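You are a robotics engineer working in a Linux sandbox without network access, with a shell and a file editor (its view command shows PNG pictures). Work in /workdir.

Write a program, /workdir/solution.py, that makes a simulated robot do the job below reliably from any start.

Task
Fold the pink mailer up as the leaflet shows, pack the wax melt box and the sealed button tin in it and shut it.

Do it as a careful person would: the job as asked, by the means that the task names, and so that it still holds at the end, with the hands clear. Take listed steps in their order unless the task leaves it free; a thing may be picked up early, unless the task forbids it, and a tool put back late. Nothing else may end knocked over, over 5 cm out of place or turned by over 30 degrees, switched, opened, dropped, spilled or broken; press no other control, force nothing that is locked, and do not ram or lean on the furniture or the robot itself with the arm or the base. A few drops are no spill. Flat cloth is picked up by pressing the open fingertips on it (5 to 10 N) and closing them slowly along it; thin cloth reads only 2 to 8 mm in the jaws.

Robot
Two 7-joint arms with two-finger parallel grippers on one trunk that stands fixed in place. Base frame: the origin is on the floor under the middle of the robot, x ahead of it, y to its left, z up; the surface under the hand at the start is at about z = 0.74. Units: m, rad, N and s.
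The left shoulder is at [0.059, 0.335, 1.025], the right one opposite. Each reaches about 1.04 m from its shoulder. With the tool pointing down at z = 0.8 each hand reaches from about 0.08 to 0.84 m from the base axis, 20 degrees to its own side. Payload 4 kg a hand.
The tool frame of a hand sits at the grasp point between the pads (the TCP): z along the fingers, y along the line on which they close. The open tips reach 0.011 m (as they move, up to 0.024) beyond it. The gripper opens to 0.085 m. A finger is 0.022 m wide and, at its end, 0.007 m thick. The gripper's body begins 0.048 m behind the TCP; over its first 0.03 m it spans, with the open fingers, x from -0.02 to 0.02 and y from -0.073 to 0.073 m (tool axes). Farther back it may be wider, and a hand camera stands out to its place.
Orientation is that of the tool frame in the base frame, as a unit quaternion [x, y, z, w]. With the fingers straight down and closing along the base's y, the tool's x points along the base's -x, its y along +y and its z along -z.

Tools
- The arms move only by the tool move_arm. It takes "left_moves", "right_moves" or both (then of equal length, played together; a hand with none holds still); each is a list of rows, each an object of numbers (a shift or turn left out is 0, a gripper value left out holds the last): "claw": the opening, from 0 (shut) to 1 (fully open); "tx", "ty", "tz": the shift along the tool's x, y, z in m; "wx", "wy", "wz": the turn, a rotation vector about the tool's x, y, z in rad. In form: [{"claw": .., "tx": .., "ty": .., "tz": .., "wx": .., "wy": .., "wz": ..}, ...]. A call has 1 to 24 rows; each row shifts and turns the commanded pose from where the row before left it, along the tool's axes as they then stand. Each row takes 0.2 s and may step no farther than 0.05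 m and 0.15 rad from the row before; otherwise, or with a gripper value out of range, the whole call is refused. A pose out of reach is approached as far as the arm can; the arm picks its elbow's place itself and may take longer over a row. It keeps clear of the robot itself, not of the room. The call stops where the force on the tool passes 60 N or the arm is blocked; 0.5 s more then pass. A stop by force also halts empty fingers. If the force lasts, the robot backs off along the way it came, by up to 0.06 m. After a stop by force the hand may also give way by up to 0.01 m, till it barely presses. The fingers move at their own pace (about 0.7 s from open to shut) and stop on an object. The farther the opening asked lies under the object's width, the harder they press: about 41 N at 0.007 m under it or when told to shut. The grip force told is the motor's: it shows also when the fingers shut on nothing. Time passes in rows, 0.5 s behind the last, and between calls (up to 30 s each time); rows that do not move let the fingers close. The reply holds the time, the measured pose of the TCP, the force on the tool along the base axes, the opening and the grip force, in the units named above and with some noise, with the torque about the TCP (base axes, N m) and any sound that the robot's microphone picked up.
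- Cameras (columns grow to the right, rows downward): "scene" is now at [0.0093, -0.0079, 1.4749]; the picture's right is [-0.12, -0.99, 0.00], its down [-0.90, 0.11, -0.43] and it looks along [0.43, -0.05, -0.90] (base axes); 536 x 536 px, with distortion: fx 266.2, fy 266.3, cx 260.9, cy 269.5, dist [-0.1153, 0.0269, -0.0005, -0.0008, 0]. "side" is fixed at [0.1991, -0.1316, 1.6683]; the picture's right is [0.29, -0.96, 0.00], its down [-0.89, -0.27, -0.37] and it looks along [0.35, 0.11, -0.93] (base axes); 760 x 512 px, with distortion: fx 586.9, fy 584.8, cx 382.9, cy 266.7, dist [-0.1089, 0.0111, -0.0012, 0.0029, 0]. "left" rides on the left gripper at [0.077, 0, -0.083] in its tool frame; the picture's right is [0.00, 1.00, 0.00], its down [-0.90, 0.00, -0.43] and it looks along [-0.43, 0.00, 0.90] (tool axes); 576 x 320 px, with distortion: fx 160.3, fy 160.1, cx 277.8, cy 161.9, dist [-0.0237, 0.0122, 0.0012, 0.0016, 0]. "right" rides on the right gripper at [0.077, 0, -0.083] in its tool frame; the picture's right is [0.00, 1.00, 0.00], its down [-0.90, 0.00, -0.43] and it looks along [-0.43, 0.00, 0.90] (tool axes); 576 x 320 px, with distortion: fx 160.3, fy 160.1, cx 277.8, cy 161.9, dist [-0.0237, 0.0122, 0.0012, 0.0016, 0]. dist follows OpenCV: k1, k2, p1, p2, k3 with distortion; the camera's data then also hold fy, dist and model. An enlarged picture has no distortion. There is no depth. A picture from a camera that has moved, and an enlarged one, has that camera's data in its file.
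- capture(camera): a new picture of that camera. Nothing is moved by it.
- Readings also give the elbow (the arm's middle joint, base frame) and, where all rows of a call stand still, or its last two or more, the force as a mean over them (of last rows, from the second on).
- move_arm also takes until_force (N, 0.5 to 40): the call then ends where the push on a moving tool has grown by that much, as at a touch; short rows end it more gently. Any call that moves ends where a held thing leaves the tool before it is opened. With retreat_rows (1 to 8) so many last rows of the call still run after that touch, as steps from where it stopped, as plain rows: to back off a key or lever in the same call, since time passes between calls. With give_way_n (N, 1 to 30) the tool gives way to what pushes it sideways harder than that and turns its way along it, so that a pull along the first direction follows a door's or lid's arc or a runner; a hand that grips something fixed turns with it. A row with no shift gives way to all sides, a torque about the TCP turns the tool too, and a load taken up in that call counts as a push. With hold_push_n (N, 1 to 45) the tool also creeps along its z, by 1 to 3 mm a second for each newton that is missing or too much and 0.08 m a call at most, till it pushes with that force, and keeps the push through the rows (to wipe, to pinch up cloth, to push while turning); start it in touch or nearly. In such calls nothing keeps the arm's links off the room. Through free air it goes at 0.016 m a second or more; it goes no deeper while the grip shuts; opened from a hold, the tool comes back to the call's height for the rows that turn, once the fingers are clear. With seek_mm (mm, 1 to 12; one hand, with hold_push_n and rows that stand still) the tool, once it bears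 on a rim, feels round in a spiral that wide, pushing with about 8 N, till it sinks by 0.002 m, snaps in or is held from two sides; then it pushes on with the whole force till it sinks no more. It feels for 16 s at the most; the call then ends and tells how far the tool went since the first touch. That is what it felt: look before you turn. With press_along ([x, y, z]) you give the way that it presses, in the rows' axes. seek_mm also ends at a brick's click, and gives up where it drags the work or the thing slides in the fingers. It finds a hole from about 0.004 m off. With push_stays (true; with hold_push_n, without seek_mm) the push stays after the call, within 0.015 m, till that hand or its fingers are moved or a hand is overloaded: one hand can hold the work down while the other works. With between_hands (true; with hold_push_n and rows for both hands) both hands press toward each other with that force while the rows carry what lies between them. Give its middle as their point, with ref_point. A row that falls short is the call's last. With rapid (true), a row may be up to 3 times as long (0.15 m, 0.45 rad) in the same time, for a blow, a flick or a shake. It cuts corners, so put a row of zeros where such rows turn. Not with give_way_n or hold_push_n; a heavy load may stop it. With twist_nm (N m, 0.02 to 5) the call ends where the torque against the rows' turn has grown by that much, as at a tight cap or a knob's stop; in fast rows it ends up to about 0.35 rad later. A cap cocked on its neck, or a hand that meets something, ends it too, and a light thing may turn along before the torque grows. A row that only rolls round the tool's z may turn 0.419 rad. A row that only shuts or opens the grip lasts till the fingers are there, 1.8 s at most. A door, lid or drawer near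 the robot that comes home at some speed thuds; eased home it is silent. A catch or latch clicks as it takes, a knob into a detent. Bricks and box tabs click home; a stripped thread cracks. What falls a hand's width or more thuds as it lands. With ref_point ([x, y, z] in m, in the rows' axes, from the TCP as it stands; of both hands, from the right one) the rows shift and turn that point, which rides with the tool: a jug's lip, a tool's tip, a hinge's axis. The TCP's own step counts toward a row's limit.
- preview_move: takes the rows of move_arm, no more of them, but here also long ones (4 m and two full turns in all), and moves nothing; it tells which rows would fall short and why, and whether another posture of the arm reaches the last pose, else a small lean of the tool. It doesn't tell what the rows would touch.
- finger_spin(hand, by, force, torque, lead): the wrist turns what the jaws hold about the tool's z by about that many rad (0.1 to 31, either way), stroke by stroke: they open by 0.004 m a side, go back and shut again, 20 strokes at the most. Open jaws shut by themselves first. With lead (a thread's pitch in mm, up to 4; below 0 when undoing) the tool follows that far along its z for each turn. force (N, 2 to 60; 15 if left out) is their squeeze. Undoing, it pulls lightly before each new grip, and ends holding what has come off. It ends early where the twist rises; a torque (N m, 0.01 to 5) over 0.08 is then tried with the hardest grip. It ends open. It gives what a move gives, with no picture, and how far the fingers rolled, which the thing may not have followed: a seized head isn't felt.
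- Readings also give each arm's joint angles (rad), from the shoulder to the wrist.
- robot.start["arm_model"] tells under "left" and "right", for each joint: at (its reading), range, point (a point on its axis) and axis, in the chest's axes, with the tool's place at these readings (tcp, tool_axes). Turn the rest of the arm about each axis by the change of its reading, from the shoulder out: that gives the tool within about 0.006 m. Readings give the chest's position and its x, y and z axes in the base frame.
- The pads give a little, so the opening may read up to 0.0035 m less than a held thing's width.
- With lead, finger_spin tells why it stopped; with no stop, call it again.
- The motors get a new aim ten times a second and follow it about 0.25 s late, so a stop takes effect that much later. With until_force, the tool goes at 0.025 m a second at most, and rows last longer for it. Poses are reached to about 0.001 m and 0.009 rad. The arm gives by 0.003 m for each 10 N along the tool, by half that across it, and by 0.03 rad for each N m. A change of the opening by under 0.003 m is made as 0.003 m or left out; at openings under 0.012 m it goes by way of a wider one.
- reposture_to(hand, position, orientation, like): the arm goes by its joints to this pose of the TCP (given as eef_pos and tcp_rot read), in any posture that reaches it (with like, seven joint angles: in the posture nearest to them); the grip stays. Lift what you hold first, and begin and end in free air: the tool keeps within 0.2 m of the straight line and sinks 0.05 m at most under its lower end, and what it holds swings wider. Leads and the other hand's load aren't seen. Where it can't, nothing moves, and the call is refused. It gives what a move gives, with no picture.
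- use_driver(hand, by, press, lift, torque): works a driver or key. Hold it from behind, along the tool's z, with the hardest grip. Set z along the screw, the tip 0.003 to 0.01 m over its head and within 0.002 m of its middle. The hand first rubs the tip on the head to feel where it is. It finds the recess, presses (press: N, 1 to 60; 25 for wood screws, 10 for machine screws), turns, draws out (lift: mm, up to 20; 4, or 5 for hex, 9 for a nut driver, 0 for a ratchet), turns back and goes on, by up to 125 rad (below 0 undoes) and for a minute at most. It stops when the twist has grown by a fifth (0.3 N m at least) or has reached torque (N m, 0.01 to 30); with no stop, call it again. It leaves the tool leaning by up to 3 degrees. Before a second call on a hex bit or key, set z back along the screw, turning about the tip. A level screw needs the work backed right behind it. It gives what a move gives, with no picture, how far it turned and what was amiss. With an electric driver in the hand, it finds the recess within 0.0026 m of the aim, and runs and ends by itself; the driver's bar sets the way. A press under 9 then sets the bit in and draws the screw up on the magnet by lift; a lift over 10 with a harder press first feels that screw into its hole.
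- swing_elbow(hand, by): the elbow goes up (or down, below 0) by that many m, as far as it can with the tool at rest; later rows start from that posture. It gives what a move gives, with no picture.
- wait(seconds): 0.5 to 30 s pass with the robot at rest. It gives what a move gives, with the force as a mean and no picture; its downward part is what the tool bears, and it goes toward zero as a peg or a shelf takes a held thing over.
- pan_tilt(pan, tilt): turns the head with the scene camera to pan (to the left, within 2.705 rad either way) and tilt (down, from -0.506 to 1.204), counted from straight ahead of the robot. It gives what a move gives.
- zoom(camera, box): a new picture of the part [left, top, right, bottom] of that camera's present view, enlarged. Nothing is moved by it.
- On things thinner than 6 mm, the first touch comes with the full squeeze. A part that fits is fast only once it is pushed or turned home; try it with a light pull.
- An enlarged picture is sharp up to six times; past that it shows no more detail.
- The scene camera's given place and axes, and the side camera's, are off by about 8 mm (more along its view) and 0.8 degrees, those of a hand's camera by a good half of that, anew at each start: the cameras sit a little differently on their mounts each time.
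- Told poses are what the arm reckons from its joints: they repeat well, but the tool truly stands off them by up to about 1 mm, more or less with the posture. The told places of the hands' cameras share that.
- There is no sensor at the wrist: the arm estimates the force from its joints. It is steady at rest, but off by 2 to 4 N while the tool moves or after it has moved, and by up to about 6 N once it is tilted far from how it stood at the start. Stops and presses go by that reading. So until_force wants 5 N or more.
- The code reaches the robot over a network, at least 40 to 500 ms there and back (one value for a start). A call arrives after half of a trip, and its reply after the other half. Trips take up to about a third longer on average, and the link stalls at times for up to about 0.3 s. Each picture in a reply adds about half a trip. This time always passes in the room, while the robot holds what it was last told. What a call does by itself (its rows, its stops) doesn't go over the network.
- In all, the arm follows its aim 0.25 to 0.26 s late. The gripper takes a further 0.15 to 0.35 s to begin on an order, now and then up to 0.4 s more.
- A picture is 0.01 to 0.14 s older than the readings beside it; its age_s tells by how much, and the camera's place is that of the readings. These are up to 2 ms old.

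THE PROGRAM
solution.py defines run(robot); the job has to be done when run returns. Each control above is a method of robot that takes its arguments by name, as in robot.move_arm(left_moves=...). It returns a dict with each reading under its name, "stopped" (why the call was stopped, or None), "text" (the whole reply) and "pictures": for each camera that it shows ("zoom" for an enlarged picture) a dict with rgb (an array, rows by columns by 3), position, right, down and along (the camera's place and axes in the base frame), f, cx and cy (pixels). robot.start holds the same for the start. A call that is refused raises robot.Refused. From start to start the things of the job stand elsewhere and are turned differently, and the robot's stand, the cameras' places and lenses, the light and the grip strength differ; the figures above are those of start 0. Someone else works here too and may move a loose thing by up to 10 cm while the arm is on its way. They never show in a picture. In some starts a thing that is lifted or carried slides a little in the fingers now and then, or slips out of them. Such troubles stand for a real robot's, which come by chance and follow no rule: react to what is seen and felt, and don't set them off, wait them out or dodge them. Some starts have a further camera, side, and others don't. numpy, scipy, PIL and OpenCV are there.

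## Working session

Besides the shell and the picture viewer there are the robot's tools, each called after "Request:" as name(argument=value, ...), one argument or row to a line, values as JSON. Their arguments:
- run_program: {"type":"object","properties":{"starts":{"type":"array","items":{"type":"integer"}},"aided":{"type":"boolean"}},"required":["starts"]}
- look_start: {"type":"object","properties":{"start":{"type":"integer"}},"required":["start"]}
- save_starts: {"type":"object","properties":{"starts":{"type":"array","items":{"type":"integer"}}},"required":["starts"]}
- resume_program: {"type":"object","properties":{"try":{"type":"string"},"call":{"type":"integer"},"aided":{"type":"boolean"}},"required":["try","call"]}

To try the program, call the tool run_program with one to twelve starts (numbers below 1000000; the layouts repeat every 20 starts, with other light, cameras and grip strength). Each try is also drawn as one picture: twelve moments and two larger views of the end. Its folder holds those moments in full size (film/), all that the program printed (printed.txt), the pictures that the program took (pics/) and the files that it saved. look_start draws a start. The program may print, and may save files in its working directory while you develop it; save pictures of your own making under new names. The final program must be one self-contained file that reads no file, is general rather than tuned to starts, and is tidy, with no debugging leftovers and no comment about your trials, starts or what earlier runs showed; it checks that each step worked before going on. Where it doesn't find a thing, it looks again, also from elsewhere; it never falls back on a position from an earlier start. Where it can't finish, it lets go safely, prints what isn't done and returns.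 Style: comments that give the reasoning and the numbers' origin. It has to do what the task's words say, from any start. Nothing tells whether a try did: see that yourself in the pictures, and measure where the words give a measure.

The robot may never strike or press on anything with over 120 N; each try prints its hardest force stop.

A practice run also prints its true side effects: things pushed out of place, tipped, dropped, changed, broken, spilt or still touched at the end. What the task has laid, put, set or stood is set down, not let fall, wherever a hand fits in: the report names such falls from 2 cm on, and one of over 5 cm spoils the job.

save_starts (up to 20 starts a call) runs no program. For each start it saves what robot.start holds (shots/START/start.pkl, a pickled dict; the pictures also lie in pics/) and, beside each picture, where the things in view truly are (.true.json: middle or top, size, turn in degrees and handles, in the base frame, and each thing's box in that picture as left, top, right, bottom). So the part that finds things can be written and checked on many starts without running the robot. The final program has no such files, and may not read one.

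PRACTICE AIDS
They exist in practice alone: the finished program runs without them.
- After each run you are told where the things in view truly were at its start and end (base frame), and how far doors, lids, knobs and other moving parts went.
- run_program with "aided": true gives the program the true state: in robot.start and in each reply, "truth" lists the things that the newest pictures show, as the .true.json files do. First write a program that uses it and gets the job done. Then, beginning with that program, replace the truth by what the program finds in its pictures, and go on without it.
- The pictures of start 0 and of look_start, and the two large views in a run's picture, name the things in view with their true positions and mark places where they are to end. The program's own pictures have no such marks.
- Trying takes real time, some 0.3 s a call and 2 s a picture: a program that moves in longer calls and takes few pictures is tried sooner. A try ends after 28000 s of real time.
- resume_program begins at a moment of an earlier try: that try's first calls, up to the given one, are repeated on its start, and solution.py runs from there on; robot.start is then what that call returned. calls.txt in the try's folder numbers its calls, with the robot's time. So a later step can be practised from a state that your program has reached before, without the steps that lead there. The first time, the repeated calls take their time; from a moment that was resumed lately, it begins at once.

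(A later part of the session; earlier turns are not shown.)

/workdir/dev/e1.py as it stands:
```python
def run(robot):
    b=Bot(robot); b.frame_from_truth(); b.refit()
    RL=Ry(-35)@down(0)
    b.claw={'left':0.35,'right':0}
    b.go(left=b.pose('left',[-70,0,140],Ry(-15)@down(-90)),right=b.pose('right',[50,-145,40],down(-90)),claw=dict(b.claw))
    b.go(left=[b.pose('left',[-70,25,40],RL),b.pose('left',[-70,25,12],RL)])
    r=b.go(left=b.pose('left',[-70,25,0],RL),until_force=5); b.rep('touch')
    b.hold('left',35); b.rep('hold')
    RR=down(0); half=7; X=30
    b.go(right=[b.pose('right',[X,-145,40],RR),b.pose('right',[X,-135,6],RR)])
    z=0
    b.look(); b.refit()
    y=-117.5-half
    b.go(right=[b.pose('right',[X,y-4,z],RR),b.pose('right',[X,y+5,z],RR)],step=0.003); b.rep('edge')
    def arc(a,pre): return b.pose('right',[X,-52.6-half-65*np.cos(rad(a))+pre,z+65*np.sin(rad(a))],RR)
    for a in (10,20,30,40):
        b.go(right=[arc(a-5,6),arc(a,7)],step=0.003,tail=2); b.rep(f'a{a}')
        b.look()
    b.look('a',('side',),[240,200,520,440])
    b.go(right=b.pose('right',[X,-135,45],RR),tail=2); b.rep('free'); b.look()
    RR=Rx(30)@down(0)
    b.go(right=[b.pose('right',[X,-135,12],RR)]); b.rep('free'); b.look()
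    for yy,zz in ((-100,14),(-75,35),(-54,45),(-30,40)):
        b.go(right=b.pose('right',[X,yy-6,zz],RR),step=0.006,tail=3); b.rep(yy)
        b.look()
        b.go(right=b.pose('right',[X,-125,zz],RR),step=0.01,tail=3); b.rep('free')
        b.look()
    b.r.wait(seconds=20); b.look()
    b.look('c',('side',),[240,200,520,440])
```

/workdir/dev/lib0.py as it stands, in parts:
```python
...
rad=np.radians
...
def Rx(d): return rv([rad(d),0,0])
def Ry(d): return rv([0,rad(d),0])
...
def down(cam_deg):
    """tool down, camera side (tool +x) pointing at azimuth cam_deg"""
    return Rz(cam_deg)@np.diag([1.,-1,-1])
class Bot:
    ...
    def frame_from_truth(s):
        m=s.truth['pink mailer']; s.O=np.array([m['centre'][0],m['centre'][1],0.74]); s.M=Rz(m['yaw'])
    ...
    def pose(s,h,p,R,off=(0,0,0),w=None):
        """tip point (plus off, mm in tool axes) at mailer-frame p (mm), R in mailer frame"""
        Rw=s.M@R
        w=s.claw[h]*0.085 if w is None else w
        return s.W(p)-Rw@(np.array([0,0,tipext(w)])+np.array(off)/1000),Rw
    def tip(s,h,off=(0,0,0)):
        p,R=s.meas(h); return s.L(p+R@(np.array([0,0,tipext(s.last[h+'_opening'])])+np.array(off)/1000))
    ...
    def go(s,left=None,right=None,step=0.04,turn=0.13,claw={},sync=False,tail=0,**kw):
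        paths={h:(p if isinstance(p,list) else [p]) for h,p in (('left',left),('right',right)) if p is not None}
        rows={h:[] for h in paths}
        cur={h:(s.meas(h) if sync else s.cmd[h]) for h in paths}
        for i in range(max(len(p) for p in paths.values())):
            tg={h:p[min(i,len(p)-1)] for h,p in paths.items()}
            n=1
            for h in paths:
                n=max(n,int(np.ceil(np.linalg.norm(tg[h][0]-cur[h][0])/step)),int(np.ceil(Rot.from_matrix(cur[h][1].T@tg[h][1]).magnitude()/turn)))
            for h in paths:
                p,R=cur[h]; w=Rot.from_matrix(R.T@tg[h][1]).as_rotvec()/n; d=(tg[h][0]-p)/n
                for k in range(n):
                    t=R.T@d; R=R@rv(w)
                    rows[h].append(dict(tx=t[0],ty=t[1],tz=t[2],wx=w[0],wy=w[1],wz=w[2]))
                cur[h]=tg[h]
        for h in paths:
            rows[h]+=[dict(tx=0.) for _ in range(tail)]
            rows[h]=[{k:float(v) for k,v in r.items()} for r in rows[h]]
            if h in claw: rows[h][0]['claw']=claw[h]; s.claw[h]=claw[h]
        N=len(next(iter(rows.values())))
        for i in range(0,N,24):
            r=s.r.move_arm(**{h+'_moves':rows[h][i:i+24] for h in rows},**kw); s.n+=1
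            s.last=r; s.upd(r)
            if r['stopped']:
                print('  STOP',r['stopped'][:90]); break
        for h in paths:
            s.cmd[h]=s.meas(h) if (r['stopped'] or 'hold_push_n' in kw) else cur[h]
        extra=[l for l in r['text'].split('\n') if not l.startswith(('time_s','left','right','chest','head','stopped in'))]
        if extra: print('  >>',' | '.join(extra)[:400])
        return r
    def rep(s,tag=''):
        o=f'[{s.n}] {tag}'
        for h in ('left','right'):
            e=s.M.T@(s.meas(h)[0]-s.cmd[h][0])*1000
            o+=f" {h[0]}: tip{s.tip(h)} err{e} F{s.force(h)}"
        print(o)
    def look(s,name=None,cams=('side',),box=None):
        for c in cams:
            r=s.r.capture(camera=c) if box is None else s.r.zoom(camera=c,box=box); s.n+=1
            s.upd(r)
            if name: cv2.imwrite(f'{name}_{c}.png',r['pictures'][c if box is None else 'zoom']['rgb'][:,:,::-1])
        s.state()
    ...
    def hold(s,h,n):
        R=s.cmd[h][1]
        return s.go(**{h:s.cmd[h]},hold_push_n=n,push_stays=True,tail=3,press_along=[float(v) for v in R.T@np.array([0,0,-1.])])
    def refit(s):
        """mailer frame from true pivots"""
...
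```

Request:
run_program(
  starts=[0],
  aided=true,
)

```text
start 0: the program ran to its end; ended at 81 s after 39 calls; force stops 0; side effects: order box is still touched; picture: runs/008_start0/film.png
truly, at the start (base frame, m): pink mailer middle [0.445, -0.039, 0.741], turned -104.0 degrees; wax melt box middle [0.638, 0.145, 0.748], turned -112.0 degrees; pink mailer inside top [0.449, -0.04, 0.743], turned -104.0 degrees; sealed button tin middle [0.599, -0.323, 0.748], turned -141.0 degrees; pink mailer right back ear middle [0.5, -0.168, 0.741], turned to 0.0 degrees (shut 90.0, open 0.0); pink mailer right inner wall middle [0.399, -0.231, 0.741], turned to 0.0 degrees (shut 90.0, open 0.0); pink mailer right wall top middle [0.407, -0.196, 0.741], turned to 0.0 degrees (shut 90.0, open 0.0); pink mailer right outer wall middle [0.416, -0.161, 0.741], turned to -0.0 degrees (shut 90.0, open 0.0); pink mailer right lid wing middle [0.584, -0.181, 0.741], turned to 0.0 degrees (shut 90.0, open 0.0); pink mailer right front ear middle [0.338, -0.129, 0.741], turned to -0.0 degrees (shut 90.0, open 0.0); pink mailer back wall middle [0.528, -0.059, 0.741], turned to -0.0 degrees (shut 90.0, open 0.0); pink mailer left inner wall middle [0.492, 0.153, 0.741], turned to 0.0 degrees (shut 90.0, open 0.0); pink mailer left wall top middle [0.484, 0.118, 0.741], turned to 0.0 degrees (shut 90.0, open 0.0); pink mailer left front ear middle [0.391, 0.091, 0.741], turned to -0.0 degrees (shut 90.0, open 0.0); pink mailer lid middle [0.609, -0.079, 0.741], turned to -0.0 degrees (shut 90.0, open 0.0); pink mailer left outer wall middle [0.475, 0.084, 0.741], turned to -0.0 degrees (shut 90.0, open 0.0)
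truly, at the end (base frame, m): pink mailer middle [0.446, -0.04, 0.741], turned -104.0 degrees; wax melt box middle [0.638, 0.145, 0.748], turned -112.0 degrees; pink mailer inside top [0.45, -0.041, 0.743], turned -104.0 degrees; sealed button tin middle [0.599, -0.323, 0.748], turned -141.0 degrees; pink mailer left outer wall middle [0.476, 0.083, 0.741], turned to 0.0 degrees (shut 90.0, open 0.0); pink mailer left back ear middle [0.554, 0.05, 0.741], turned to 0.0 degrees (shut 90.0, open 0.0); pink mailer front wall middle [0.364, -0.02, 0.742], turned to 0.0 degrees (shut 90.0, open 0.0); pink mailer left wall top middle [0.485, 0.117, 0.742], turned to -0.0 degrees (shut 90.0, open 0.0); pink mailer back wall middle [0.529, -0.06, 0.741], turned to 0.0 degrees (shut 90.0, open 0.0); pink mailer right front ear middle [0.338, -0.13, 0.742], turned to -0.0 degrees (shut 90.0, open 0.0); pink mailer left front ear middle [0.392, 0.09, 0.741], turned to 0.0 degrees (shut 90.0, open 0.0); pink mailer left inner wall middle [0.493, 0.152, 0.742], turned to -0.0 degrees (shut 90.0, open 0.0); pink mailer left lid wing middle [0.635, 0.023, 0.741], turned to 0.0 degrees (shut 90.0, open 0.0); pink mailer lid middle [0.61, -0.08, 0.742], turned to -0.0 degrees (shut 90.0, open 0.0); pink mailer right outer wall middle [0.416, -0.162, 0.742], turned to -0.0 degrees (shut 90.0, open 0.0); pink mailer right wall top middle [0.408, -0.197, 0.742], turned to -0.0 degrees (shut 90.0, open 0.0)
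truly, parts that move: pink mailer right back ear turns from 90 (shut) to 0 (open) degrees: 0 at the start, 0 to 0 on the way, -0 at the end; pink mailer right inner wall turns from 90 (shut) to 0 (open) degrees: 0 at the start, 0 to 0 on the way, 0 at the end; pink mailer right wall top turns from 90 (shut) to 0 (open) degrees: 0 at the start, 0 to 0 on the way, -0 at the end; pink mailer right outer wall turns from 90 (shut) to 0 (open) degrees: -0 at the start, -0 to -0 on the way, -0 at the end; pink mailer right lid wing turns from 90 (shut) to 0 (open) degrees: 0 at the start, 0 to 0 on the way, 0 at the end; pink mailer right front ear turns from 90 (shut) to 0 (open) degrees: -0 at the start, -0 to -0 on the way, -0 at the end; pink mailer back wall turns from 90 (shut) to 0 (open) degrees: -0 at the start, -0 to -0 on the way, 0 at the end; pink mailer left inner wall turns from 90 (shut) to 0 (open) degrees: 0 at the start, 0 to 0 on the way, -0 at the end
.6 35.1] r: tip[  30.  -117.    11.3] err[-0.  -0.4 -0. ] F[-1.9  0.6  0.3]
   mailer [-0.2  0.4  1. ] -104.0 0 {}
[10] a20 l: tip[-70.1  25.2   8.5] err[0.2 0.4 0. ] F[-5.2 -5.4 34.9] r: tip[  30.1 -114.3   23. ] err[ 0.1 -0.7  0.7] F[-1.7  0.6  0.6]
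   mailer [-0.2  0.4  1. ] -104.0 0 {}
[12] a30 l: tip[-70.1  25.2   8.5] err[0.2 0.4 0. ] F[-5.2 -5.4 34.9] r: tip[  29.8 -109.6   33.1] err[-0.2 -0.8  0.6] F[-1.8 -1.  -0.1]
   mailer [-0.2  0.4  1. ] -104.0 0 {}
[14] a40 l: tip[-70.1  25.3   8.5] err[0.3 0.5 0. ] F[-5.2 -5.4 34.9] r: tip[  29.7 -103.    42.2] err[-0.3 -0.6  0.4] F[-0.9 -1.1  0.7]
   mailer [-0.2  0.4  1. ] -104.0 0 {}
   mailer [-0.2  0.4  1. ] -104.0 0 {}
[17] free l: tip[-70.1  25.3   8.5] err[0.3 0.5 0. ] F[-5.1 -5.3 35.1] r: tip[  30.2 -135.3   45.8] err[ 0.2 -0.3  0.8] F[-1.6  0.6  0.1]
   mailer [-0.2  0.4  1. ] -104.0 0 {}
[19] free l: tip[-70.1  25.3   8.5] err[0.3 0.5 0. ] F[-4.8 -4.9 34.5] r: tip[  29.7 -135.8   12. ] err[-0.2 -0.9 -0.1] F[0.4 2.3 2. ]
   mailer [-0.2  0.4  1. ] -104.0 0 {}
[21] -100 l: tip[-70.   25.5   8.5] err[0.4 0.6 0. ] F[-4.9 -5.1 35. ] r: tip[  29.7 -106.5   14.3] err[-0.2 -0.6  0.2] F[0.4 3.9 0.6]
   mailer [-0.2  0.4  1. ] -104.0 0 {}
[23] free l: tip[-70.   25.5   8.5] err[0.4 0.6 0. ] F[-5.  -5.  34.8] r: tip[  30.3 -125.3   14.1] err[ 0.3 -0.4  0. ] F[-1.9  5.1  1.9]
   mailer [-0.2  0.4  1. ] -104.0 0 {}
[25] -75 l: tip[-70.   25.5   8.5] err[0.4 0.6 0. ] F[-4.2 -4.  34.6] r: tip[ 30.4 -82.   35.4] err[ 0.4 -1.1  0.3] F[0.1 3.1 2. ]
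   mailer [-0.2  0.4  1. ] -104.0 0 {}
[27] free l: tip[-69.8  25.2   8.4] err[ 0.5  0.3 -0.1] F[-4.2 -4.  34.6] r: tip[  29.8 -125.5   35.6] err[-0.1 -0.6  0.5] F[-1.6  3.5  2.2]
   mailer [-0.2  0.4  1. ] -104.0 0 {}
[29] -54 l: tip[-69.8  25.2   8.4] err[ 0.5  0.3 -0.1] F[-4.1 -4.1 34.4] r: tip[ 29.5 -59.6  45.6] err[-0.4  0.2  0.5] F[-0.2  1.1  1.2]
   mailer [0.7 0.6 1. ] -104.0 0 {}
[31] free l: tip[-69.8  25.3   8.4] err[ 0.5  0.4 -0.1] F[-4.1 -4.  34.5] r: tip[  30.  -124.5   44.6] err[ 0.   0.4 -0.5] F[-0.8  3.6  0.6]
   mailer [0.7 0.6 1. ] -104.0 0 {}
[33] -30 l: tip[-69.7  25.3   8.3] err[ 0.6  0.5 -0.1] F[-3.9 -3.8 34.4] r: tip[ 30.2 -34.9  40.1] err[0.3 1.  0. ] F[-0.1  2.2  1.4]
   mailer [0.7 0.6 1. ] -104.0 0 {}
[35] free l: tip[-69.7  25.4   8.3] err[ 0.6  0.6 -0.1] F[-3.7 -3.7 34.4] r: tip[  30.2 -124.    39.4] err[ 0.2  0.9 -0.7] F[1.2 2.9 1.2]
   mailer [0.7 0.6 1. ] -104.0 0 {}
   mailer [0.7 0.6 1. ] -104.0 0 {}
   mailer [0.7 0.6 1. ] -104.0 0 {}
```

```bash
cd /workdir; head -n 24 runs/008_start0/printed.txt
```

```text
   refit shift [-0.2  0.4  0. ] dyaw 0.4
  STOP stopped in row 1 (left hand): the force on the tool changed by as much as was asked; the c
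[3] touch l: tip[-70.4  24.6   9.1] err[0. 0. 0.] F[-1.2  0.7  1. ] r: tip[  50.2 -145.1   40.1] err[ 0.2 -0.2  0.1] F[-1.2  0.8  0.2]
[4] hold l: tip[-70.2  25.1   8.4] err[0. 0. 0.] F[-5.3 -5.4 32.9] r: tip[  50.3 -145.5   40.3] err[ 0.3 -0.6  0.3] F[-1.4  0.9  0.4]
   mailer [-0.   0.6  1. ] -104.0 0 {}
   refit shift [0.2 0.3 0. ] dyaw -0.0
[7] edge l: tip[-70.2  25.1   8.5] err[0.1 0.2 0. ] F[-5.3 -5.6 35. ] r: tip[  29.4 -121.1    2.5] err[-0.6 -1.6  2.5] F[-1.1 -1.5  3.9]
[8] a10 l: tip[-70.3  25.1   8.4] err[0.1 0.3 0. ] F[-5.3 -5.6 35.1] r: tip[  30.  -117.    11.3] err[-0.  -0.4 -0. ] F[-1.9  0.6  0.3]
   mailer [-0.2  0.4  1. ] -104.0 0 {}
[10] a20 l: tip[-70.1  25.2   8.5] err[0.2 0.4 0. ] F[-5.2 -5.4 34.9] r: tip[  30.1 -114.3   23. ] err[ 0.1 -0.7  0.7] F[-1.7  0.6  0.6]
   mailer [-0.2  0.4  1. ] -104.0 0 {}
[12] a30 l: tip[-70.1  25.2   8.5] err[0.2 0.4 0. ] F[-5.2 -5.4 34.9] r: tip[  29.8 -109.6   33.1] err[-0.2 -0.8  0.6] F[-1.8 -1.  -0.1]
   mailer [-0.2  0.4  1. ] -104.0 0 {}
[14] a40 l: tip[-70.1  25.3   8.5] err[0.3 0.5 0. ] F[-5.2 -5.4 34.9] r: tip[  29.7 -103.    42.2] err[-0.3 -0.6  0.4] F[-0.9 -1.1  0.7]
   mailer [-0.2  0.4  1. ] -104.0 0 {}
   mailer [-0.2  0.4  1. ] -104.0 0 {}
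[17] free l: tip[-70.1  25.3   8.5] err[0.3 0.5 0. ] F[-5.1 -5.3 35.1] r: tip[  30.2 -135.3   45.8] err[ 0.2 -0.3  0.8] F[-1.6  0.6  0.1]
   mailer [-0.2  0.4  1. ] -104.0 0 {}
[19] free l: tip[-70.1  25.3   8.5] err[0.3 0.5 0. ] F[-4.8 -4.9 34.5] r: tip[  29.7 -135.8   12. ] err[-0.2 -0.9 -0.1] F[0.4 2.3 2. ]
   mailer [-0.2  0.4  1. ] -104.0 0 {}
[21] -100 l: tip[-70.   25.5   8.5] err[0.4 0.6 0. ] F[-4.9 -5.1 35. ] r: tip[  29.7 -106.5   14.3] err[-0.2 -0.6  0.2] F[0.4 3.9 0.6]
   mailer [-0.2  0.4  1. ] -104.0 0 {}
[23] free l: tip[-70.   25.5   8.5] err[0.4 0.6 0. ] F[-5.  -5.  34.8] r: tip[  30.3 -125.3   14.1] err[ 0.3 -0.4  0. ] F[-1.9  5.1  1.9]
   mailer [-0.2  0.4  1. ] -104.0 0 {}
```

```bash
cd /workdir; python3 - <<'E'
s=open('dev/lib0.py').read()
s=s.replace("""    def rep(s,tag=''):
        o=f'[{s.n}] {tag}'
        for h in ('left','right'):""","""    def rep(s,tag='',hs=('right',)):
        o=f'[{s.n}] {tag}'
        for h in hs:""")
open('dev/lib0.py','w').write(s)
s=open('dev/e1.py').read()
s=s.replace("b.pose('right',[X,-135,6],RR)])","b.pose('right',[X,-131,6],RR),b.pose('right',[X,-131,-1],RR)])")
s=s.replace("    z=0\n    b.look(); b.refit()\n","    z=-0.7\n")
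s=s.replace("b.rep(f'a{a}')\n        b.look()","b.rep(f'a{a}')\n        b.look()\n        if b.truth['front wall']['now']<5: return")
s=s.replace("    b.r.wait(seconds=20); b.look()","    b.r.wait(seconds=8)")
s=s.replace("    b.look('a',('side',),[240,200,520,440])\n","")
open('dev/e1.py','w').write(s)
E
cat dev/lib0.py dev/e1.py > solution.py
```

```text
(no output)
```

Request:
run_program(
  starts=[0],
  aided=true,
)

```text
start 0: the program ran to its end; ended at 20 s after 10 calls; force stops 0; side effects: order box is still touched; picture: runs/009_start0/film.png
truly, at the start (base frame, m): pink mailer middle [0.445, -0.039, 0.741], turned -104.0 degrees; wax melt box middle [0.638, 0.145, 0.748], turned -112.0 degrees; pink mailer inside top [0.449, -0.04, 0.743], turned -104.0 degrees; sealed button tin middle [0.599, -0.323, 0.748], turned -141.0 degrees; pink mailer right back ear middle [0.5, -0.168, 0.741], turned to 0.0 degrees (shut 90.0, open 0.0); pink mailer right inner wall middle [0.399, -0.231, 0.741], turned to 0.0 degrees (shut 90.0, open 0.0); pink mailer right wall top middle [0.407, -0.196, 0.741], turned to 0.0 degrees (shut 90.0, open 0.0); pink mailer right outer wall middle [0.416, -0.161, 0.741], turned to -0.0 degrees (shut 90.0, open 0.0); pink mailer right lid wing middle [0.584, -0.181, 0.741], turned to 0.0 degrees (shut 90.0, open 0.0); pink mailer right front ear middle [0.338, -0.129, 0.741], turned to -0.0 degrees (shut 90.0, open 0.0); pink mailer back wall middle [0.528, -0.059, 0.741], turned to -0.0 degrees (shut 90.0, open 0.0); pink mailer left inner wall middle [0.492, 0.153, 0.741], turned to 0.0 degrees (shut 90.0, open 0.0); pink mailer left wall top middle [0.484, 0.118, 0.741], turned to 0.0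 degrees (shut 90.0, open 0.0); pink mailer left front ear middle [0.391, 0.091, 0.741], turned to -0.0 degrees (shut 90.0, open 0.0); pink mailer lid middle [0.609, -0.079, 0.741], turned to -0.0 degrees (shut 90.0, open 0.0); pink mailer left outer wall middle [0.475, 0.084, 0.741], turned to -0.0 degrees (shut 90.0, open 0.0)
truly, at the end (base frame, m): pink mailer middle [0.447, -0.04, 0.741], turned -103.0 degrees; wax melt box middle [0.638, 0.145, 0.748], turned -112.0 degrees; pink mailer inside top [0.451, -0.041, 0.743], turned -103.0 degrees; sealed button tin middle [0.599, -0.323, 0.748], turned -141.0 degrees; pink mailer left outer wall middle [0.475, 0.083, 0.742], turned to 0.0 degrees (shut 90.0, open 0.0); pink mailer front wall middle [0.364, -0.021, 0.742], turned to 0.0 degrees (shut 90.0, open 0.0); pink mailer left back ear middle [0.554, 0.052, 0.741], turned to 0.0 degrees (shut 90.0, open 0.0); pink mailer left wall top middle [0.483, 0.118, 0.742], turned to -0.0 degrees (shut 90.0, open 0.0); pink mailer right front ear middle [0.34, -0.131, 0.742], turned to 0.0 degrees (shut 90.0, open 0.0); pink mailer back wall middle [0.53, -0.059, 0.741], turned to 0.0 degrees (shut 90.0, open 0.0); pink mailer left front ear middle [0.391, 0.089, 0.742], turned to 0.0 degrees (shut 90.0, open 0.0); pink mailer left inner wall middle [0.491, 0.152, 0.742], turned to -0.0 degrees (shut 90.0, open 0.0); pink mailer left lid wing middle [0.635, 0.026, 0.742], turned to 0.0 degrees (shut 90.0, open 0.0); pink mailer right outer wall middle [0.419, -0.163, 0.742], turned to 0.0 degrees (shut 90.0, open 0.0); pink mailer lid middle [0.611, -0.078, 0.742], turned to -0.0 degrees (shut 90.0, open 0.0); pink mailer right wall top middle [0.411, -0.198, 0.742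], turned to 0.0 degrees (shut 90.0, open 0.0)
truly, parts that move: pink mailer right back ear turns from 90 (shut) to 0 (open) degrees: 0 at the start, 0 to 0 on the way, 0 at the end; pink mailer right inner wall turns from 90 (shut) to 0 (open) degrees: 0 at the start, 0 to 0 on the way, 0 at the end; pink mailer right wall top turns from 90 (shut) to 0 (open) degrees: 0 at the start, 0 to 0 on the way, 0 at the end; pink mailer right outer wall turns from 90 (shut) to 0 (open) degrees: -0 at the start, -0 to -0 on the way, 0 at the end; pink mailer right lid wing turns from 90 (shut) to 0 (open) degrees: 0 at the start, 0 to 0 on the way, 0 at the end; pink mailer right front ear turns from 90 (shut) to 0 (open) degrees: -0 at the start, -0 to -0 on the way, 0 at the end; pink mailer back wall turns from 90 (shut) to 0 (open) degrees: -0 at the start, -0 to -0 on the way, 0 at the end; pink mailer left inner wall turns from 90 (shut) to 0 (open) degrees: 0 at the start, 0 to 0 on the way, -0 at the end
   refit shift [-0.2  0.4  0. ] dyaw 0.4
  STOP stopped in row 1 (left hand): the force on the tool changed by as much as was asked; the c
[3] touch r: tip[  50.6 -144.9   39.9] err[ 0.5  0.1 -0.1] F[-1.3  1.2  0.2]
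[4] hold r: tip[  50.6 -145.4   40.1] err[ 0.6 -0.4  0.1] F[-1.4  1.2  0.1]
[6] edge r: tip[  30.8 -122.7   -0.3] err[ 0.7 -3.   0.4] F[-2.4 -3.   2.5]
[7] a10 r: tip[  32.1 -120.3    9.2] err[ 1.9 -3.5 -1.4] F[ 0.2 -4.1 -1.6]
   mailer [0.7 1.8 1. ] -103.0 0 {'front wall': 8.3}
[9] a20 r: tip[  30.5 -113.6   22. ] err[0.4 0.2 0.4] F[-1.7  0.9  0. ]
   mailer [0.7 1.8 1. ] -103.0 0 {}
```

```bash
cd /workdir; cat > dev/e1.py <<'E'
def run(robot):
    b=Bot(robot); b.frame_from_truth(); b.refit()
    RL=Ry(-30)@down(0); X=30
    b.claw={'left':0.35,'right':0}
    b.go(left=b.pose('left',[-70,0,140],Ry(-15)@down(-90)),right=b.pose('right',[50,-145,40],down(-90)),claw=dict(b.claw))
    RR=down(0); half=7
    b.go(left=[b.pose('left',[X+9,60,40],RL),b.pose('left',[X+9,60,11],RL)],right=[b.pose('right',[X,-145,40],RR),b.pose('right',[X,-131,6],RR),b.pose('right',[X,-131,-1],RR)])
    b.hold('left',35); b.rep('hold',('left','right'))
    z=-0.7
    y=-117.5-half
    b.go(right=[b.pose('right',[X,y-4,z],RR),b.pose('right',[X,y+9,z],RR)],step=0.003); b.rep('edge',('left','right'))
    def arc(a,pre): return b.pose('right',[X,-52.6-half-(65-pre)*np.cos(rad(a)),z+(65-pre)*np.sin(rad(a))],RR)
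    for a in (12,24,36,48):
        b.go(right=[arc(a-6,10),arc(a,10)],step=0.004,tail=2); b.rep(f'a{a}')
        b.look()
        if b.truth['front wall']['now']<5: return
    b.go(right=b.pose('right',[X,-135,55],RR),tail=2); b.rep('free'); b.look()
E
cat dev/lib0.py dev/e1.py > solution.py
```

```text
(no output)
```

Request:
run_program(
  starts=[0],
  aided=true,
)

```text
start 0: the program ran to its end; ended at 22 s after 14 calls; force stops 0; side effects: order box is still touched; order box back is still touched; picture: runs/010_start0/film.png
truly, at the start (base frame, m): pink mailer middle [0.445, -0.039, 0.741], turned -104.0 degrees; wax melt box middle [0.638, 0.145, 0.748], turned -112.0 degrees; pink mailer inside top [0.449, -0.04, 0.743], turned -104.0 degrees; sealed button tin middle [0.599, -0.323, 0.748], turned -141.0 degrees; pink mailer right back ear middle [0.5, -0.168, 0.741], turned to 0.0 degrees (shut 90.0, open 0.0); pink mailer right inner wall middle [0.399, -0.231, 0.741], turned to 0.0 degrees (shut 90.0, open 0.0); pink mailer right wall top middle [0.407, -0.196, 0.741], turned to 0.0 degrees (shut 90.0, open 0.0); pink mailer right outer wall middle [0.416, -0.161, 0.741], turned to -0.0 degrees (shut 90.0, open 0.0); pink mailer right lid wing middle [0.584, -0.181, 0.741], turned to 0.0 degrees (shut 90.0, open 0.0); pink mailer right front ear middle [0.338, -0.129, 0.741], turned to -0.0 degrees (shut 90.0, open 0.0); pink mailer back wall middle [0.528, -0.059, 0.741], turned to -0.0 degrees (shut 90.0, open 0.0); pink mailer left inner wall middle [0.492, 0.153, 0.741], turned to 0.0 degrees (shut 90.0, open 0.0); pink mailer left wall top middle [0.484, 0.118, 0.741], turned to 0.0 degrees (shut 90.0,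 open 0.0); pink mailer left front ear middle [0.391, 0.091, 0.741], turned to -0.0 degrees (shut 90.0, open 0.0); pink mailer lid middle [0.609, -0.079, 0.741], turned to -0.0 degrees (shut 90.0, open 0.0); pink mailer left outer wall middle [0.475, 0.084, 0.741], turned to -0.0 degrees (shut 90.0, open 0.0)
truly, at the end (base frame, m): pink mailer middle [0.452, -0.042, 0.741], turned -104.0 degrees; wax melt box middle [0.638, 0.145, 0.748], turned -112.0 degrees; pink mailer inside top [0.456, -0.043, 0.743], turned -104.0 degrees; sealed button tin middle [0.599, -0.323, 0.748], turned -141.0 degrees; pink mailer back wall middle [0.534, -0.062, 0.741], turned to -0.0 degrees (shut 90.0, open 0.0); pink mailer right back ear middle [0.506, -0.171, 0.742], turned to 0.1 degrees (shut 90.0, open 0.0); pink mailer front wall middle [0.371, -0.021, 0.75], turned to 14.8 degrees (shut 90.0, open 0.0); pink mailer lid middle [0.615, -0.082, 0.741], turned to 0.0 degrees (shut 90.0, open 0.0); pink mailer right outer wall middle [0.421, -0.164, 0.742], turned to 0.8 degrees (shut 90.0, open 0.0); pink mailer right front ear middle [0.344, -0.131, 0.749], turned to 0.0 degrees (shut 90.0, open 0.0); pink mailer right lid wing middle [0.59, -0.185, 0.742], turned to 0.0 degrees (shut 90.0, open 0.0); pink mailer left back ear middle [0.56, 0.048, 0.742], turned to 0.1 degrees (shut 90.0, open 0.0); pink mailer right wall top middle [0.413, -0.199, 0.742], turned to -0.0 degrees (shut 90.0, open 0.0); pink mailer left outer wall middle [0.482, 0.081, 0.742], turned to 0.8 degrees (shut 90.0, open 0.0); pink mailer left front ear middle [0.399, 0.088, 0.749], turned to 0.0 degrees (shut 90.0, open 0.0); pink mailer left lid wing middle [0.641, 0.021, 0.742], turned to 0.0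 degrees (shut 90.0, open 0.0)
truly, parts that move: pink mailer right back ear turns from 90 (shut) to 0 (open) degrees: 0 at the start, 0 to 0.1 on the way, 0.1 at the end; pink mailer right inner wall turns from 90 (shut) to 0 (open) degrees: 0 at the start, 0 to 0 on the way, 0 at the end; pink mailer right wall top turns from 90 (shut) to 0 (open) degrees: 0 at the start, 0 to 0 on the way, -0 at the end; pink mailer right outer wall turns from 90 (shut) to 0 (open) degrees: -0 at the start, -0 to 0.8 on the way, 0.8 at the end; pink mailer right lid wing turns from 90 (shut) to 0 (open) degrees: 0 at the start, 0 to 0 on the way, 0 at the end; pink mailer right front ear turns from 90 (shut) to 0 (open) degrees: -0 at the start, -0 to -0 on the way, 0 at the end; pink mailer back wall turns from 90 (shut) to 0 (open) degrees: -0 at the start, -0 to 2.9 on the way, -0 at the end; pink mailer left inner wall turns from 90 (shut) to 0 (open) degrees: 0 at the start, 0 to 0 on the way, 0 at the end
   refit shift [-0.2  0.4  0. ] dyaw 0.4
[3] hold l: tip[39.2 60.6  7.5] err[0. 0. 0.] F[-6.7 -7.8 31. ] r: tip[  30.6 -131.6   -0.4] err[ 0.7 -0.6  0.6] F[-0.3  0.9  1.7]
[4] edge l: tip[39.8 62.9  7.5] err[0.5 2.3 0. ] F[-7.6 -5.1 31.1] r: tip[  30.1 -120.2   -0.2] err[ 0.1 -4.5  0.5] F[-0.2 -6.6  2.2]
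[5] a12 r: tip[  30.1 -118.8    9.8] err[ 0.2 -5.  -1. ] F[ 0.  -7.3 -1.5]
   mailer [0.5 2.8 2. ] -104.0 0 {'front wall': 8.8}
[7] a24 r: tip[  30.1 -115.3   21.1] err[ 0.1 -5.1 -0.6] F[-1.  -7.3 -1.3]
   mailer [1. 5. 4.] -104.0 2 {'back wall': 2.4, 'front wall': 12.8}
[9] a36 r: tip[  29.8 -110.2   31.2] err[-0.2 -5.8 -0.5] F[-0.6 -8.1 -0.2]
   mailer [0.5 6.9 4. ] -104.0 3 {'back wall': 2.9, 'front wall': 20.9, 'left outer wall': 0.8, 'right outer wall': 0.8}
[11] a48 r: tip[  29.9 -101.7   40.3] err[-0.  -5.   0.1] F[-1.2 -6.6  0.8]
   mailer [1.5 7.2 2. ] -104.0 0 {'front wall': 37.7, 'left outer wall': 0.8, 'right outer wall': 0.8}
[13] free r: tip[  29.8 -135.    55.6] err[-0.2  0.   0.6] F[-1.3  2.7  0.3]
   mailer [1.5 7.2 1. ] -104.0 0 {'front wall': 14.8, 'left outer wall': 0.8, 'right outer wall': 0.8}
```

```bash
cd /workdir; cat > dev/e1.py <<'E'
def run(robot):
    b=Bot(robot); b.look(); b.frame_from_truth(); b.refit()
    RL=Ry(-45)@down(0); X=40
    b.go(left=[b.pose('left',[39,60,30],Ry(-30)@down(0)),b.pose('left',[-70,22,30],RL),b.pose('left',[-70,22,12],RL)],right=b.pose('right',[X,-140,30],Rx(40)@down(0)))
    b.hold('left',20); b.rep('hold',('left',))
    RR=Rx(40)@down(0)
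    b.go(right=[b.pose('right',[X,-135,6],RR),b.pose('right',[X,-112,6],RR)],step=0.01); b.rep('under')
    def at(a,r=50):
        # leading tip corner on the wall's outer face
        lean=40 if a<60 else 40
        RR=Rx(lean)@down(0)
        c=np.array([X,-52.6-r*np.cos(rad(a))-1.5*np.sin(rad(a)),1.5+r*np.sin(rad(a))-1.5*np.cos(rad(a))])
        sgn=np.sign((RR.T@np.array([0,1,0]))[1])
        return b.pose('right',c,RR,off=(0,6.5*sgn,0))
    a0=15
    for a,back in ((60,30),(90,50),(115,75),(135,85)):
        b.go(right=[at(x) for x in np.arange(a0,a+1,5)],step=0.01,tail=3); b.rep(a)
        b.look()
        b.go(right=[at(x) for x in np.arange(a,back-1,-5)],step=0.01,tail=3); b.rep('free')
        b.look(); a0=back
    b.r.wait(seconds=8)
    b.look('c',('side',),[240,200,520,440])
E
cat dev/lib0.py dev/e1.py > solution.py
```

```text
(no output)
```

Request:
resume_program(
  try="runs/010_start0",
  call=14,
  aided=true,
)

```text
start 0: the program ran to its end; ended at 72 s after 22 calls; force stops 0; side effects: order box is still touched; order box back is still touched; order box front is still touched; picture: runs/011_start0/film.png
truly, at the start (base frame, m): pink mailer middle [0.445, -0.039, 0.741], turned -104.0 degrees; wax melt box middle [0.638, 0.145, 0.748], turned -112.0 degrees; pink mailer inside top [0.449, -0.04, 0.743], turned -104.0 degrees; sealed button tin middle [0.599, -0.323, 0.748], turned -141.0 degrees; pink mailer right back ear middle [0.5, -0.168, 0.741], turned to 0.0 degrees (shut 90.0, open 0.0); pink mailer right inner wall middle [0.399, -0.231, 0.741], turned to 0.0 degrees (shut 90.0, open 0.0); pink mailer right wall top middle [0.407, -0.196, 0.741], turned to 0.0 degrees (shut 90.0, open 0.0);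 pink mailer right outer wall middle [0.416, -0.161, 0.741], turned to -0.0 degrees (shut 90.0, open 0.0); pink mailer right lid wing middle [0.584, -0.181, 0.741], turned to 0.0 degrees (shut 90.0, open 0.0); pink mailer right front ear middle [0.338, -0.129, 0.741], turned to -0.0 degrees (shut 90.0, open 0.0); pink mailer back wall middle [0.528, -0.059, 0.741], turned to -0.0 degrees (shut 90.0, open 0.0); pink mailer left inner wall middle [0.492, 0.153, 0.741], turned to 0.0 degrees (shut 90.0, open 0.0); pink mailer left wall top middle [0.484, 0.118, 0.741], turned to 0.0 degrees (shut 90.0, open 0.0); pink mailer left front ear middle [0.391, 0.091, 0.741], turned to -0.0 degrees (shut 90.0, open 0.0); pink mailer lid middle [0.609, -0.079, 0.741], turned to -0.0 degrees (shut 90.0, open 0.0); pink mailer left outer wall middle [0.475, 0.084, 0.741], turned to -0.0 degrees (shut 90.0, open 0.0)
truly, at the end (base frame, m): pink mailer middle [0.46, -0.027, 0.741], turned -102.0 degrees; wax melt box middle [0.638, 0.145, 0.748], turned -112.0 degrees; pink mailer inside top [0.463, -0.027, 0.743], turned -102.0 degrees; sealed button tin middle [0.599, -0.323, 0.748], turned -141.0 degrees; pink mailer back wall middle [0.543, -0.045, 0.741], turned to -0.0 degrees (shut 90.0, open 0.0); pink mailer front wall middle [0.402, -0.014, 0.773], turned to 79.2 degrees (shut 90.0, open 0.0); pink mailer right front ear middle [0.379, -0.125, 0.772], turned to -0.0 degrees (shut 90.0, open 0.0); pink mailer left back ear middle [0.565, 0.066, 0.742], turned to 0.1 degrees (shut 90.0, open 0.0); pink mailer left outer wall middle [0.486, 0.097, 0.742], turned to 0.0 degrees (shut 90.0, open 0.0); pink mailer right outer wall middle [0.433, -0.15, 0.742], turned to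 0.0 degrees (shut 90.0, open 0.0); pink mailer lid middle [0.624, -0.062, 0.741], turned to 0.0 degrees (shut 90.0, open 0.0); pink mailer right back ear middle [0.517, -0.155, 0.742], turned to 0.1 degrees (shut 90.0, open 0.0); pink mailer left front ear middle [0.427, 0.096, 0.772], turned to 0.0 degrees (shut 90.0, open 0.0); pink mailer right wall top middle [0.425, -0.185, 0.742], turned to -0.0 degrees (shut 90.0, open 0.0); pink mailer left wall top middle [0.494, 0.132, 0.742], turned to 0.0 degrees (shut 90.0, open 0.0); pink mailer left lid wing middle [0.646, 0.041, 0.742], turned to 0.0 degrees (shut 90.0, open 0.0)
truly, parts that move: pink mailer right back ear turns from 90 (shut) to 0 (open) degrees: 0 at the start, 0 to 0.1 on the way, 0.1 at the end; pink mailer right inner wall turns from 90 (shut) to 0 (open) degrees: 0 at the start, 0 to 0 on the way, -0 at the end; pink mailer right wall top turns from 90 (shut) to 0 (open) degrees: 0 at the start, 0 to 0 on the way, -0 at the end; pink mailer right outer wall turns from 90 (shut) to 0 (open) degrees: -0 at the start, -0 to 0.8 on the way, 0 at the end; pink mailer right lid wing turns from 90 (shut) to 0 (open) degrees: 0 at the start, 0 to 0 on the way, 0 at the end; pink mailer right front ear turns from 90 (shut) to 0 (open) degrees: -0 at the start, -0 to -0 on the way, -0 at the end; pink mailer back wall turns from 90 (shut) to 0 (open) degrees: -0 at the start, -0 to 2.9 on the way, -0 at the end; pink mailer left inner wall turns from 90 (shut) to 0 (open) degrees: 0 at the start, 0 to 0 on the way, 0 at the end
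   mailer [452. -42. 741.] -104.0 0 {'front wall': 14.8, 'left outer wall': 0.8, 'right outer wall': 0.8}
   refit shift [-0.4 -0.3  0. ] dyaw 0.1
  STOP stopped in row 8 (left hand): the held thing left the tool; the commanded pose is now the 
[3] hold l: tip[-9.8 39.7  8.6] err[0. 0. 0.] F[-3.7 -3.  20.4]
[4] under r: tip[  39.7 -117.9    6.2] err[-0.2 -5.7  0.3] F[ 1.4 -7.9  3.5]
[5] 60 r: tip[ 39.3 -88.5  43. ] err[-0.5 -4.7  3.1] F[ 2.1 -5.5  7.4]
   mailer [-16.8   3.3   1. ] -102.0 0 {'front wall': 54.5}
[7] free r: tip[  40.  -106.2   23.7] err[ 0.1 -4.5  2.7] F[ 2.2 -4.7  8.5]
   mailer [-17.1   4.2   1. ] -102.0 0 {'front wall': 30.9}
[9] 90 r: tip[ 38.2 -60.6  54.7] err[-1.6 -1.7  7.2] F[ 2.1 -1.2 15.5]
   mailer [-17.1   4.2   1. ] -102.0 0 {'front wall': 81.6}
[11] free r: tip[ 39.4 -93.9  38.2] err[-0.5 -3.2  3.5] F[ 2.3 -1.9 10.9]
   mailer [-17.1   4.2   1. ] -102.0 0 {'front wall': 48.5}
[13] 115 r: tip[ 39.1 -39.1  44.9] err[-0.9 -1.3  1.7] F[ 0.4 -0.1  3.9]
   mailer [-17.1   4.2   1. ] -102.0 0 {'front wall': 104.6}
[15] free r: tip[ 39.4 -72.1  46.3] err[-0.5 -0.1  1. ] F[1.7 3.5 1.8]
   mailer [-16.1   4.5   1. ] -102.0 0 {'front wall': 71.1}
[17] 135 r: tip[ 39.1 -23.4  35.8] err[-0.8 -0.2  2. ] F[-1.9  2.2  5.8]
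   mailer [-16.1   4.5   1. ] -102.0 0 {'front wall': 126.6}
[19] free r: tip[ 39.6 -63.7  47.5] err[-0.3 -0.2  0.4] F[0.4 3.8 0.4]
   mailer [-16.1   4.5   1. ] -102.0 0 {'front wall': 79.1}
   mailer [-16.1   4.5   1. ] -102.0 0 {'front wall': 79.2}
```

```bash
cd /workdir; python3 - <<'E'
import pickle,numpy as np,cv2
s=pickle.load(open('shots/0/start.pkl','rb')); p=s['pictures']['side']
K=np.array([[p['f'],0,p['cx']],[0,p['fy'],p['cy']],[0,0,1]])
for uv in [(0,320),(300,419),(583,503),(655,20),(360,148),(522,215)]:
    n=cv2.undistortPoints(np.array([[uv]],float),K,np.array(p['dist'],float))[0,0]
    d=np.array(p['along'])+n[0]*np.array(p['right'])+n[1]*np.array(p['down'])
    print(uv,np.round(p['position']+d*(0.74-p['position'][2])/d[2],3))
E
cat > dev/e1.py <<'E'
def run(robot):
    b=Bot(robot); b.O=np.array([0.255,-0.25,0.74]); b.M=np.eye(3)
    b.claw={'left':0,'right':0}
    for name,R in (('back',down(90)),('side',down(180))):
        b.go(right=[b.pose('right',[-60,0,60],R),b.pose('right',[-40,0,-2],R)],claw={'right':0})
        x=-40
        for d in ((2,5,8,11,15,20,26,33,42) if name=='back' else (2,8,20,33,42)):
            b.go(right=[b.pose('right',[x,0,-d],R)])
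            b.go(right=b.pose('right',[x+(45 if d==2 else 20),0,-d],R),until_force=6,step=0.002 if d>2 else 0.004)
            t=b.tip('right'); print(name,d,t)
            x=t[0]-9
        b.go(right=b.pose('right',[x-10,0,60],R))
    b.O=np.array([0.45,0.0,0.74])
    b.go(right=b.pose('right',[0,-40,150],down(90)),left=b.pose('left',[0,150,170],Rx(-40)@down(-90)),claw={'left':1})
    b.look('g',('left',)); b.look('gz',('left',),[190,20,390,130])
    b.go(right=b.cmd['right'],claw={'right':0.5});b.look('go',('left',),[190,20,390,130])
E
sed -i "s/print('  STOP',r\['stopped'\]\[:90\])/(print('  STOP',r['stopped'][:110]) if 'as much as was asked' not in r['stopped'] else None)/" dev/lib0.py
cat dev/lib0.py dev/e1.py > solution.py
```

```text
(0, 320) [0.26  0.581 0.74 ]
(300, 419) [0.266 0.024 0.74 ]
(583, 503) [ 0.268 -0.425  0.74 ]
(655, 20) [ 1.261 -0.417  0.74 ]
(360, 148) [0.764 0.084 0.74 ]
(522, 215) [ 0.714 -0.233  0.74 ]
```

Request:
run_program(
  starts=[0],
)

```text
start 0: the program crashed; ended at 72 s after 34 calls; force stops 0; side effects: none; picture: runs/012_start0/film.png
truly, at the start (base frame, m): pink mailer middle [0.445, -0.039, 0.741], turned -104.0 degrees; wax melt box middle [0.638, 0.145, 0.748], turned -112.0 degrees; pink mailer inside top [0.449, -0.04, 0.743], turned -104.0 degrees; sealed button tin middle [0.599, -0.323, 0.748], turned -141.0 degrees; pink mailer right back ear middle [0.5, -0.168, 0.741], turned to 0.0 degrees (shut 90.0, open 0.0); pink mailer right inner wall middle [0.399, -0.231, 0.741], turned to 0.0 degrees (shut 90.0, open 0.0); pink mailer right wall top middle [0.407, -0.196, 0.741], turned to 0.0 degrees (shut 90.0, open 0.0); pink mailer right outer wall middle [0.416, -0.161, 0.741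], turned to -0.0 degrees (shut 90.0, open 0.0); pink mailer right lid wing middle [0.584, -0.181, 0.741], turned to 0.0 degrees (shut 90.0, open 0.0); pink mailer right front ear middle [0.338, -0.129, 0.741], turned to -0.0 degrees (shut 90.0, open 0.0); pink mailer back wall middle [0.528, -0.059, 0.741], turned to -0.0 degrees (shut 90.0, open 0.0); pink mailer left inner wall middle [0.492, 0.153, 0.741], turned to 0.0 degrees (shut 90.0, open 0.0); pink mailer left wall top middle [0.484, 0.118, 0.741], turned to 0.0 degrees (shut 90.0, open 0.0); pink mailer left front ear middle [0.391, 0.091, 0.741], turned to -0.0 degrees (shut 90.0, open 0.0); pink mailer lid middle [0.609, -0.079, 0.741], turned to -0.0 degrees (shut 90.0, open 0.0); pink mailer left outer wall middle [0.475, 0.084, 0.741], turned to -0.0 degrees (shut 90.0, open 0.0)
truly, at the end (base frame, m): pink mailer middle [0.445, -0.039, 0.741], turned -104.0 degrees; wax melt box middle [0.638, 0.145, 0.748], turned -112.0 degrees; pink mailer inside top [0.449, -0.04, 0.743], turned -104.0 degrees; sealed button tin middle [0.599, -0.323, 0.748], turned -141.0 degrees; pink mailer left inner wall middle [0.492, 0.153, 0.741], turned to 0.0 degrees (shut 90.0, open 0.0); pink mailer left wall top middle [0.484, 0.118, 0.741], turned to 0.0 degrees (shut 90.0, open 0.0); pink mailer left outer wall middle [0.475, 0.084, 0.741], turned to -0.0 degrees (shut 90.0, open 0.0); pink mailer left front ear middle [0.391, 0.091, 0.741], turned to -0.0 degrees (shut 90.0, open 0.0); pink mailer left back ear middle [0.553, 0.051, 0.741], turned to 0.0 degrees (shut 90.0, open 0.0); corrugated card layer middle [0.429, 0.362, 0.754], turned -90.0 degrees; ribbed drying rack middle [0.47, 0.362, 0.746],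 turned -90.0 degrees; pink mailer front wall middle [0.363, -0.019, 0.741], turned to 0.0 degrees (shut 90.0, open 0.0); blue daisy blotter middle [0.512, 0.362, 0.754], turned -90.0 degrees; pink viola blotter middle [0.346, 0.362, 0.754], turned -90.0 degrees; pink mailer back wall middle [0.528, -0.059, 0.741], turned to -0.0 degrees (shut 90.0, open 0.0); pink mailer left lid wing middle [0.634, 0.024, 0.741], turned to 0.0 degrees (shut 90.0, open 0.0)
truly, parts that move: pink mailer right back ear turns from 90 (shut) to 0 (open) degrees: 0 at the start, 0 to 0 on the way, 0 at the end; pink mailer right inner wall turns from 90 (shut) to 0 (open) degrees: 0 at the start, 0 to 0 on the way, 0 at the end; pink mailer right wall top turns from 90 (shut) to 0 (open) degrees: 0 at the start, 0 to 0 on the way, 0 at the end; pink mailer right outer wall turns from 90 (shut) to 0 (open) degrees: -0 at the start, -0 to -0 on the way, -0 at the end; pink mailer right lid wing turns from 90 (shut) to 0 (open) degrees: 0 at the start, 0 to 0 on the way, 0 at the end; pink mailer right front ear turns from 90 (shut) to 0 (open) degrees: -0 at the start, -0 to -0 on the way, -0 at the end; pink mailer back wall turns from 90 (shut) to 0 (open) degrees: -0 at the start, -0 to -0 on the way, -0 at the end; pink mailer left inner wall turns from 90 (shut) to 0 (open) degrees: 0 at the start, 0 to 0 on the way, 0 at the end
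back 2 [25.7 11.4 86.6]
back 5 [56.5 17.8 84.3]
back 8 [86.6 25.1 81.1]
back 11 [115.3  31.3  78. ]
back 15 [143.3  37.4  74.2]
back 20 [170.4  44.1  68.9]
back 26 [196.8  49.2  63.1]
back 33 [222.1  55.3  56.3]
back 42 [246.7  61.   46.9]
side 2 [24.8 11.4 87.2]
side 8 [54.7 18.1 81.3]
side 20 [84.1 23.8 69.5]
side 33 [112.2  30.9  56.4]
side 42 [139.3  36.8  47.3]
Traceback (most recent call last):
  File "solution.py", line 138, in run
    b.look('g',('left',)); b.look('gz',('left',),[190,20,390,130])
    ~~~~~~^^^^^^^^^^^^^^^
  File "solution.py", line 82, in look
    s.state()
    ~~~~~~~^^
  File "solution.py", line 84, in state
    m=s.truth['pink mailer']
      ~~~~~~~^^^^^^^^^^^^^^^
KeyError: 'pink mailer'
```

```bash
cd /workdir; sed -i "s/b.O=np.array(\[0.255,-0.25,0.74\])/b.O=np.array([0.265,0.0,0.74])/; s/b.pose('right',\[-60,0,60\],R),b.pose('right',\[-40,0,-2\],R)/b.pose('right',[100,0,100],R),b.pose('right',[-40,0,60],R),b.pose('right',[-40,0,-2],R)/" dev/e1.py
sed -i "s/    b.claw={'left':0,'right':0}/    b.claw={'left':0,'right':0}; b.go(left=b.pose('left',[200,350,300],down(180)))/" dev/e1.py
python3 - <<'E'
s=open('/workdir/dev/lib0.py').read()
s=s.replace("""extra=[l for l in r['text'].split('\\n') if not l.startswith(('time_s','left','right','chest','head','stopped in'))]""","""extra=[l for l in r['text'].split('\\n') if not l.startswith(('time_s','left_','right_','left joints allow','right joints allow','chest','head','stopped in'))]""")
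open('/workdir/dev/lib0.py','w').write(s)
E
cat dev/lib0.py dev/e1.py > solution.py
```

```text
(no output)
```

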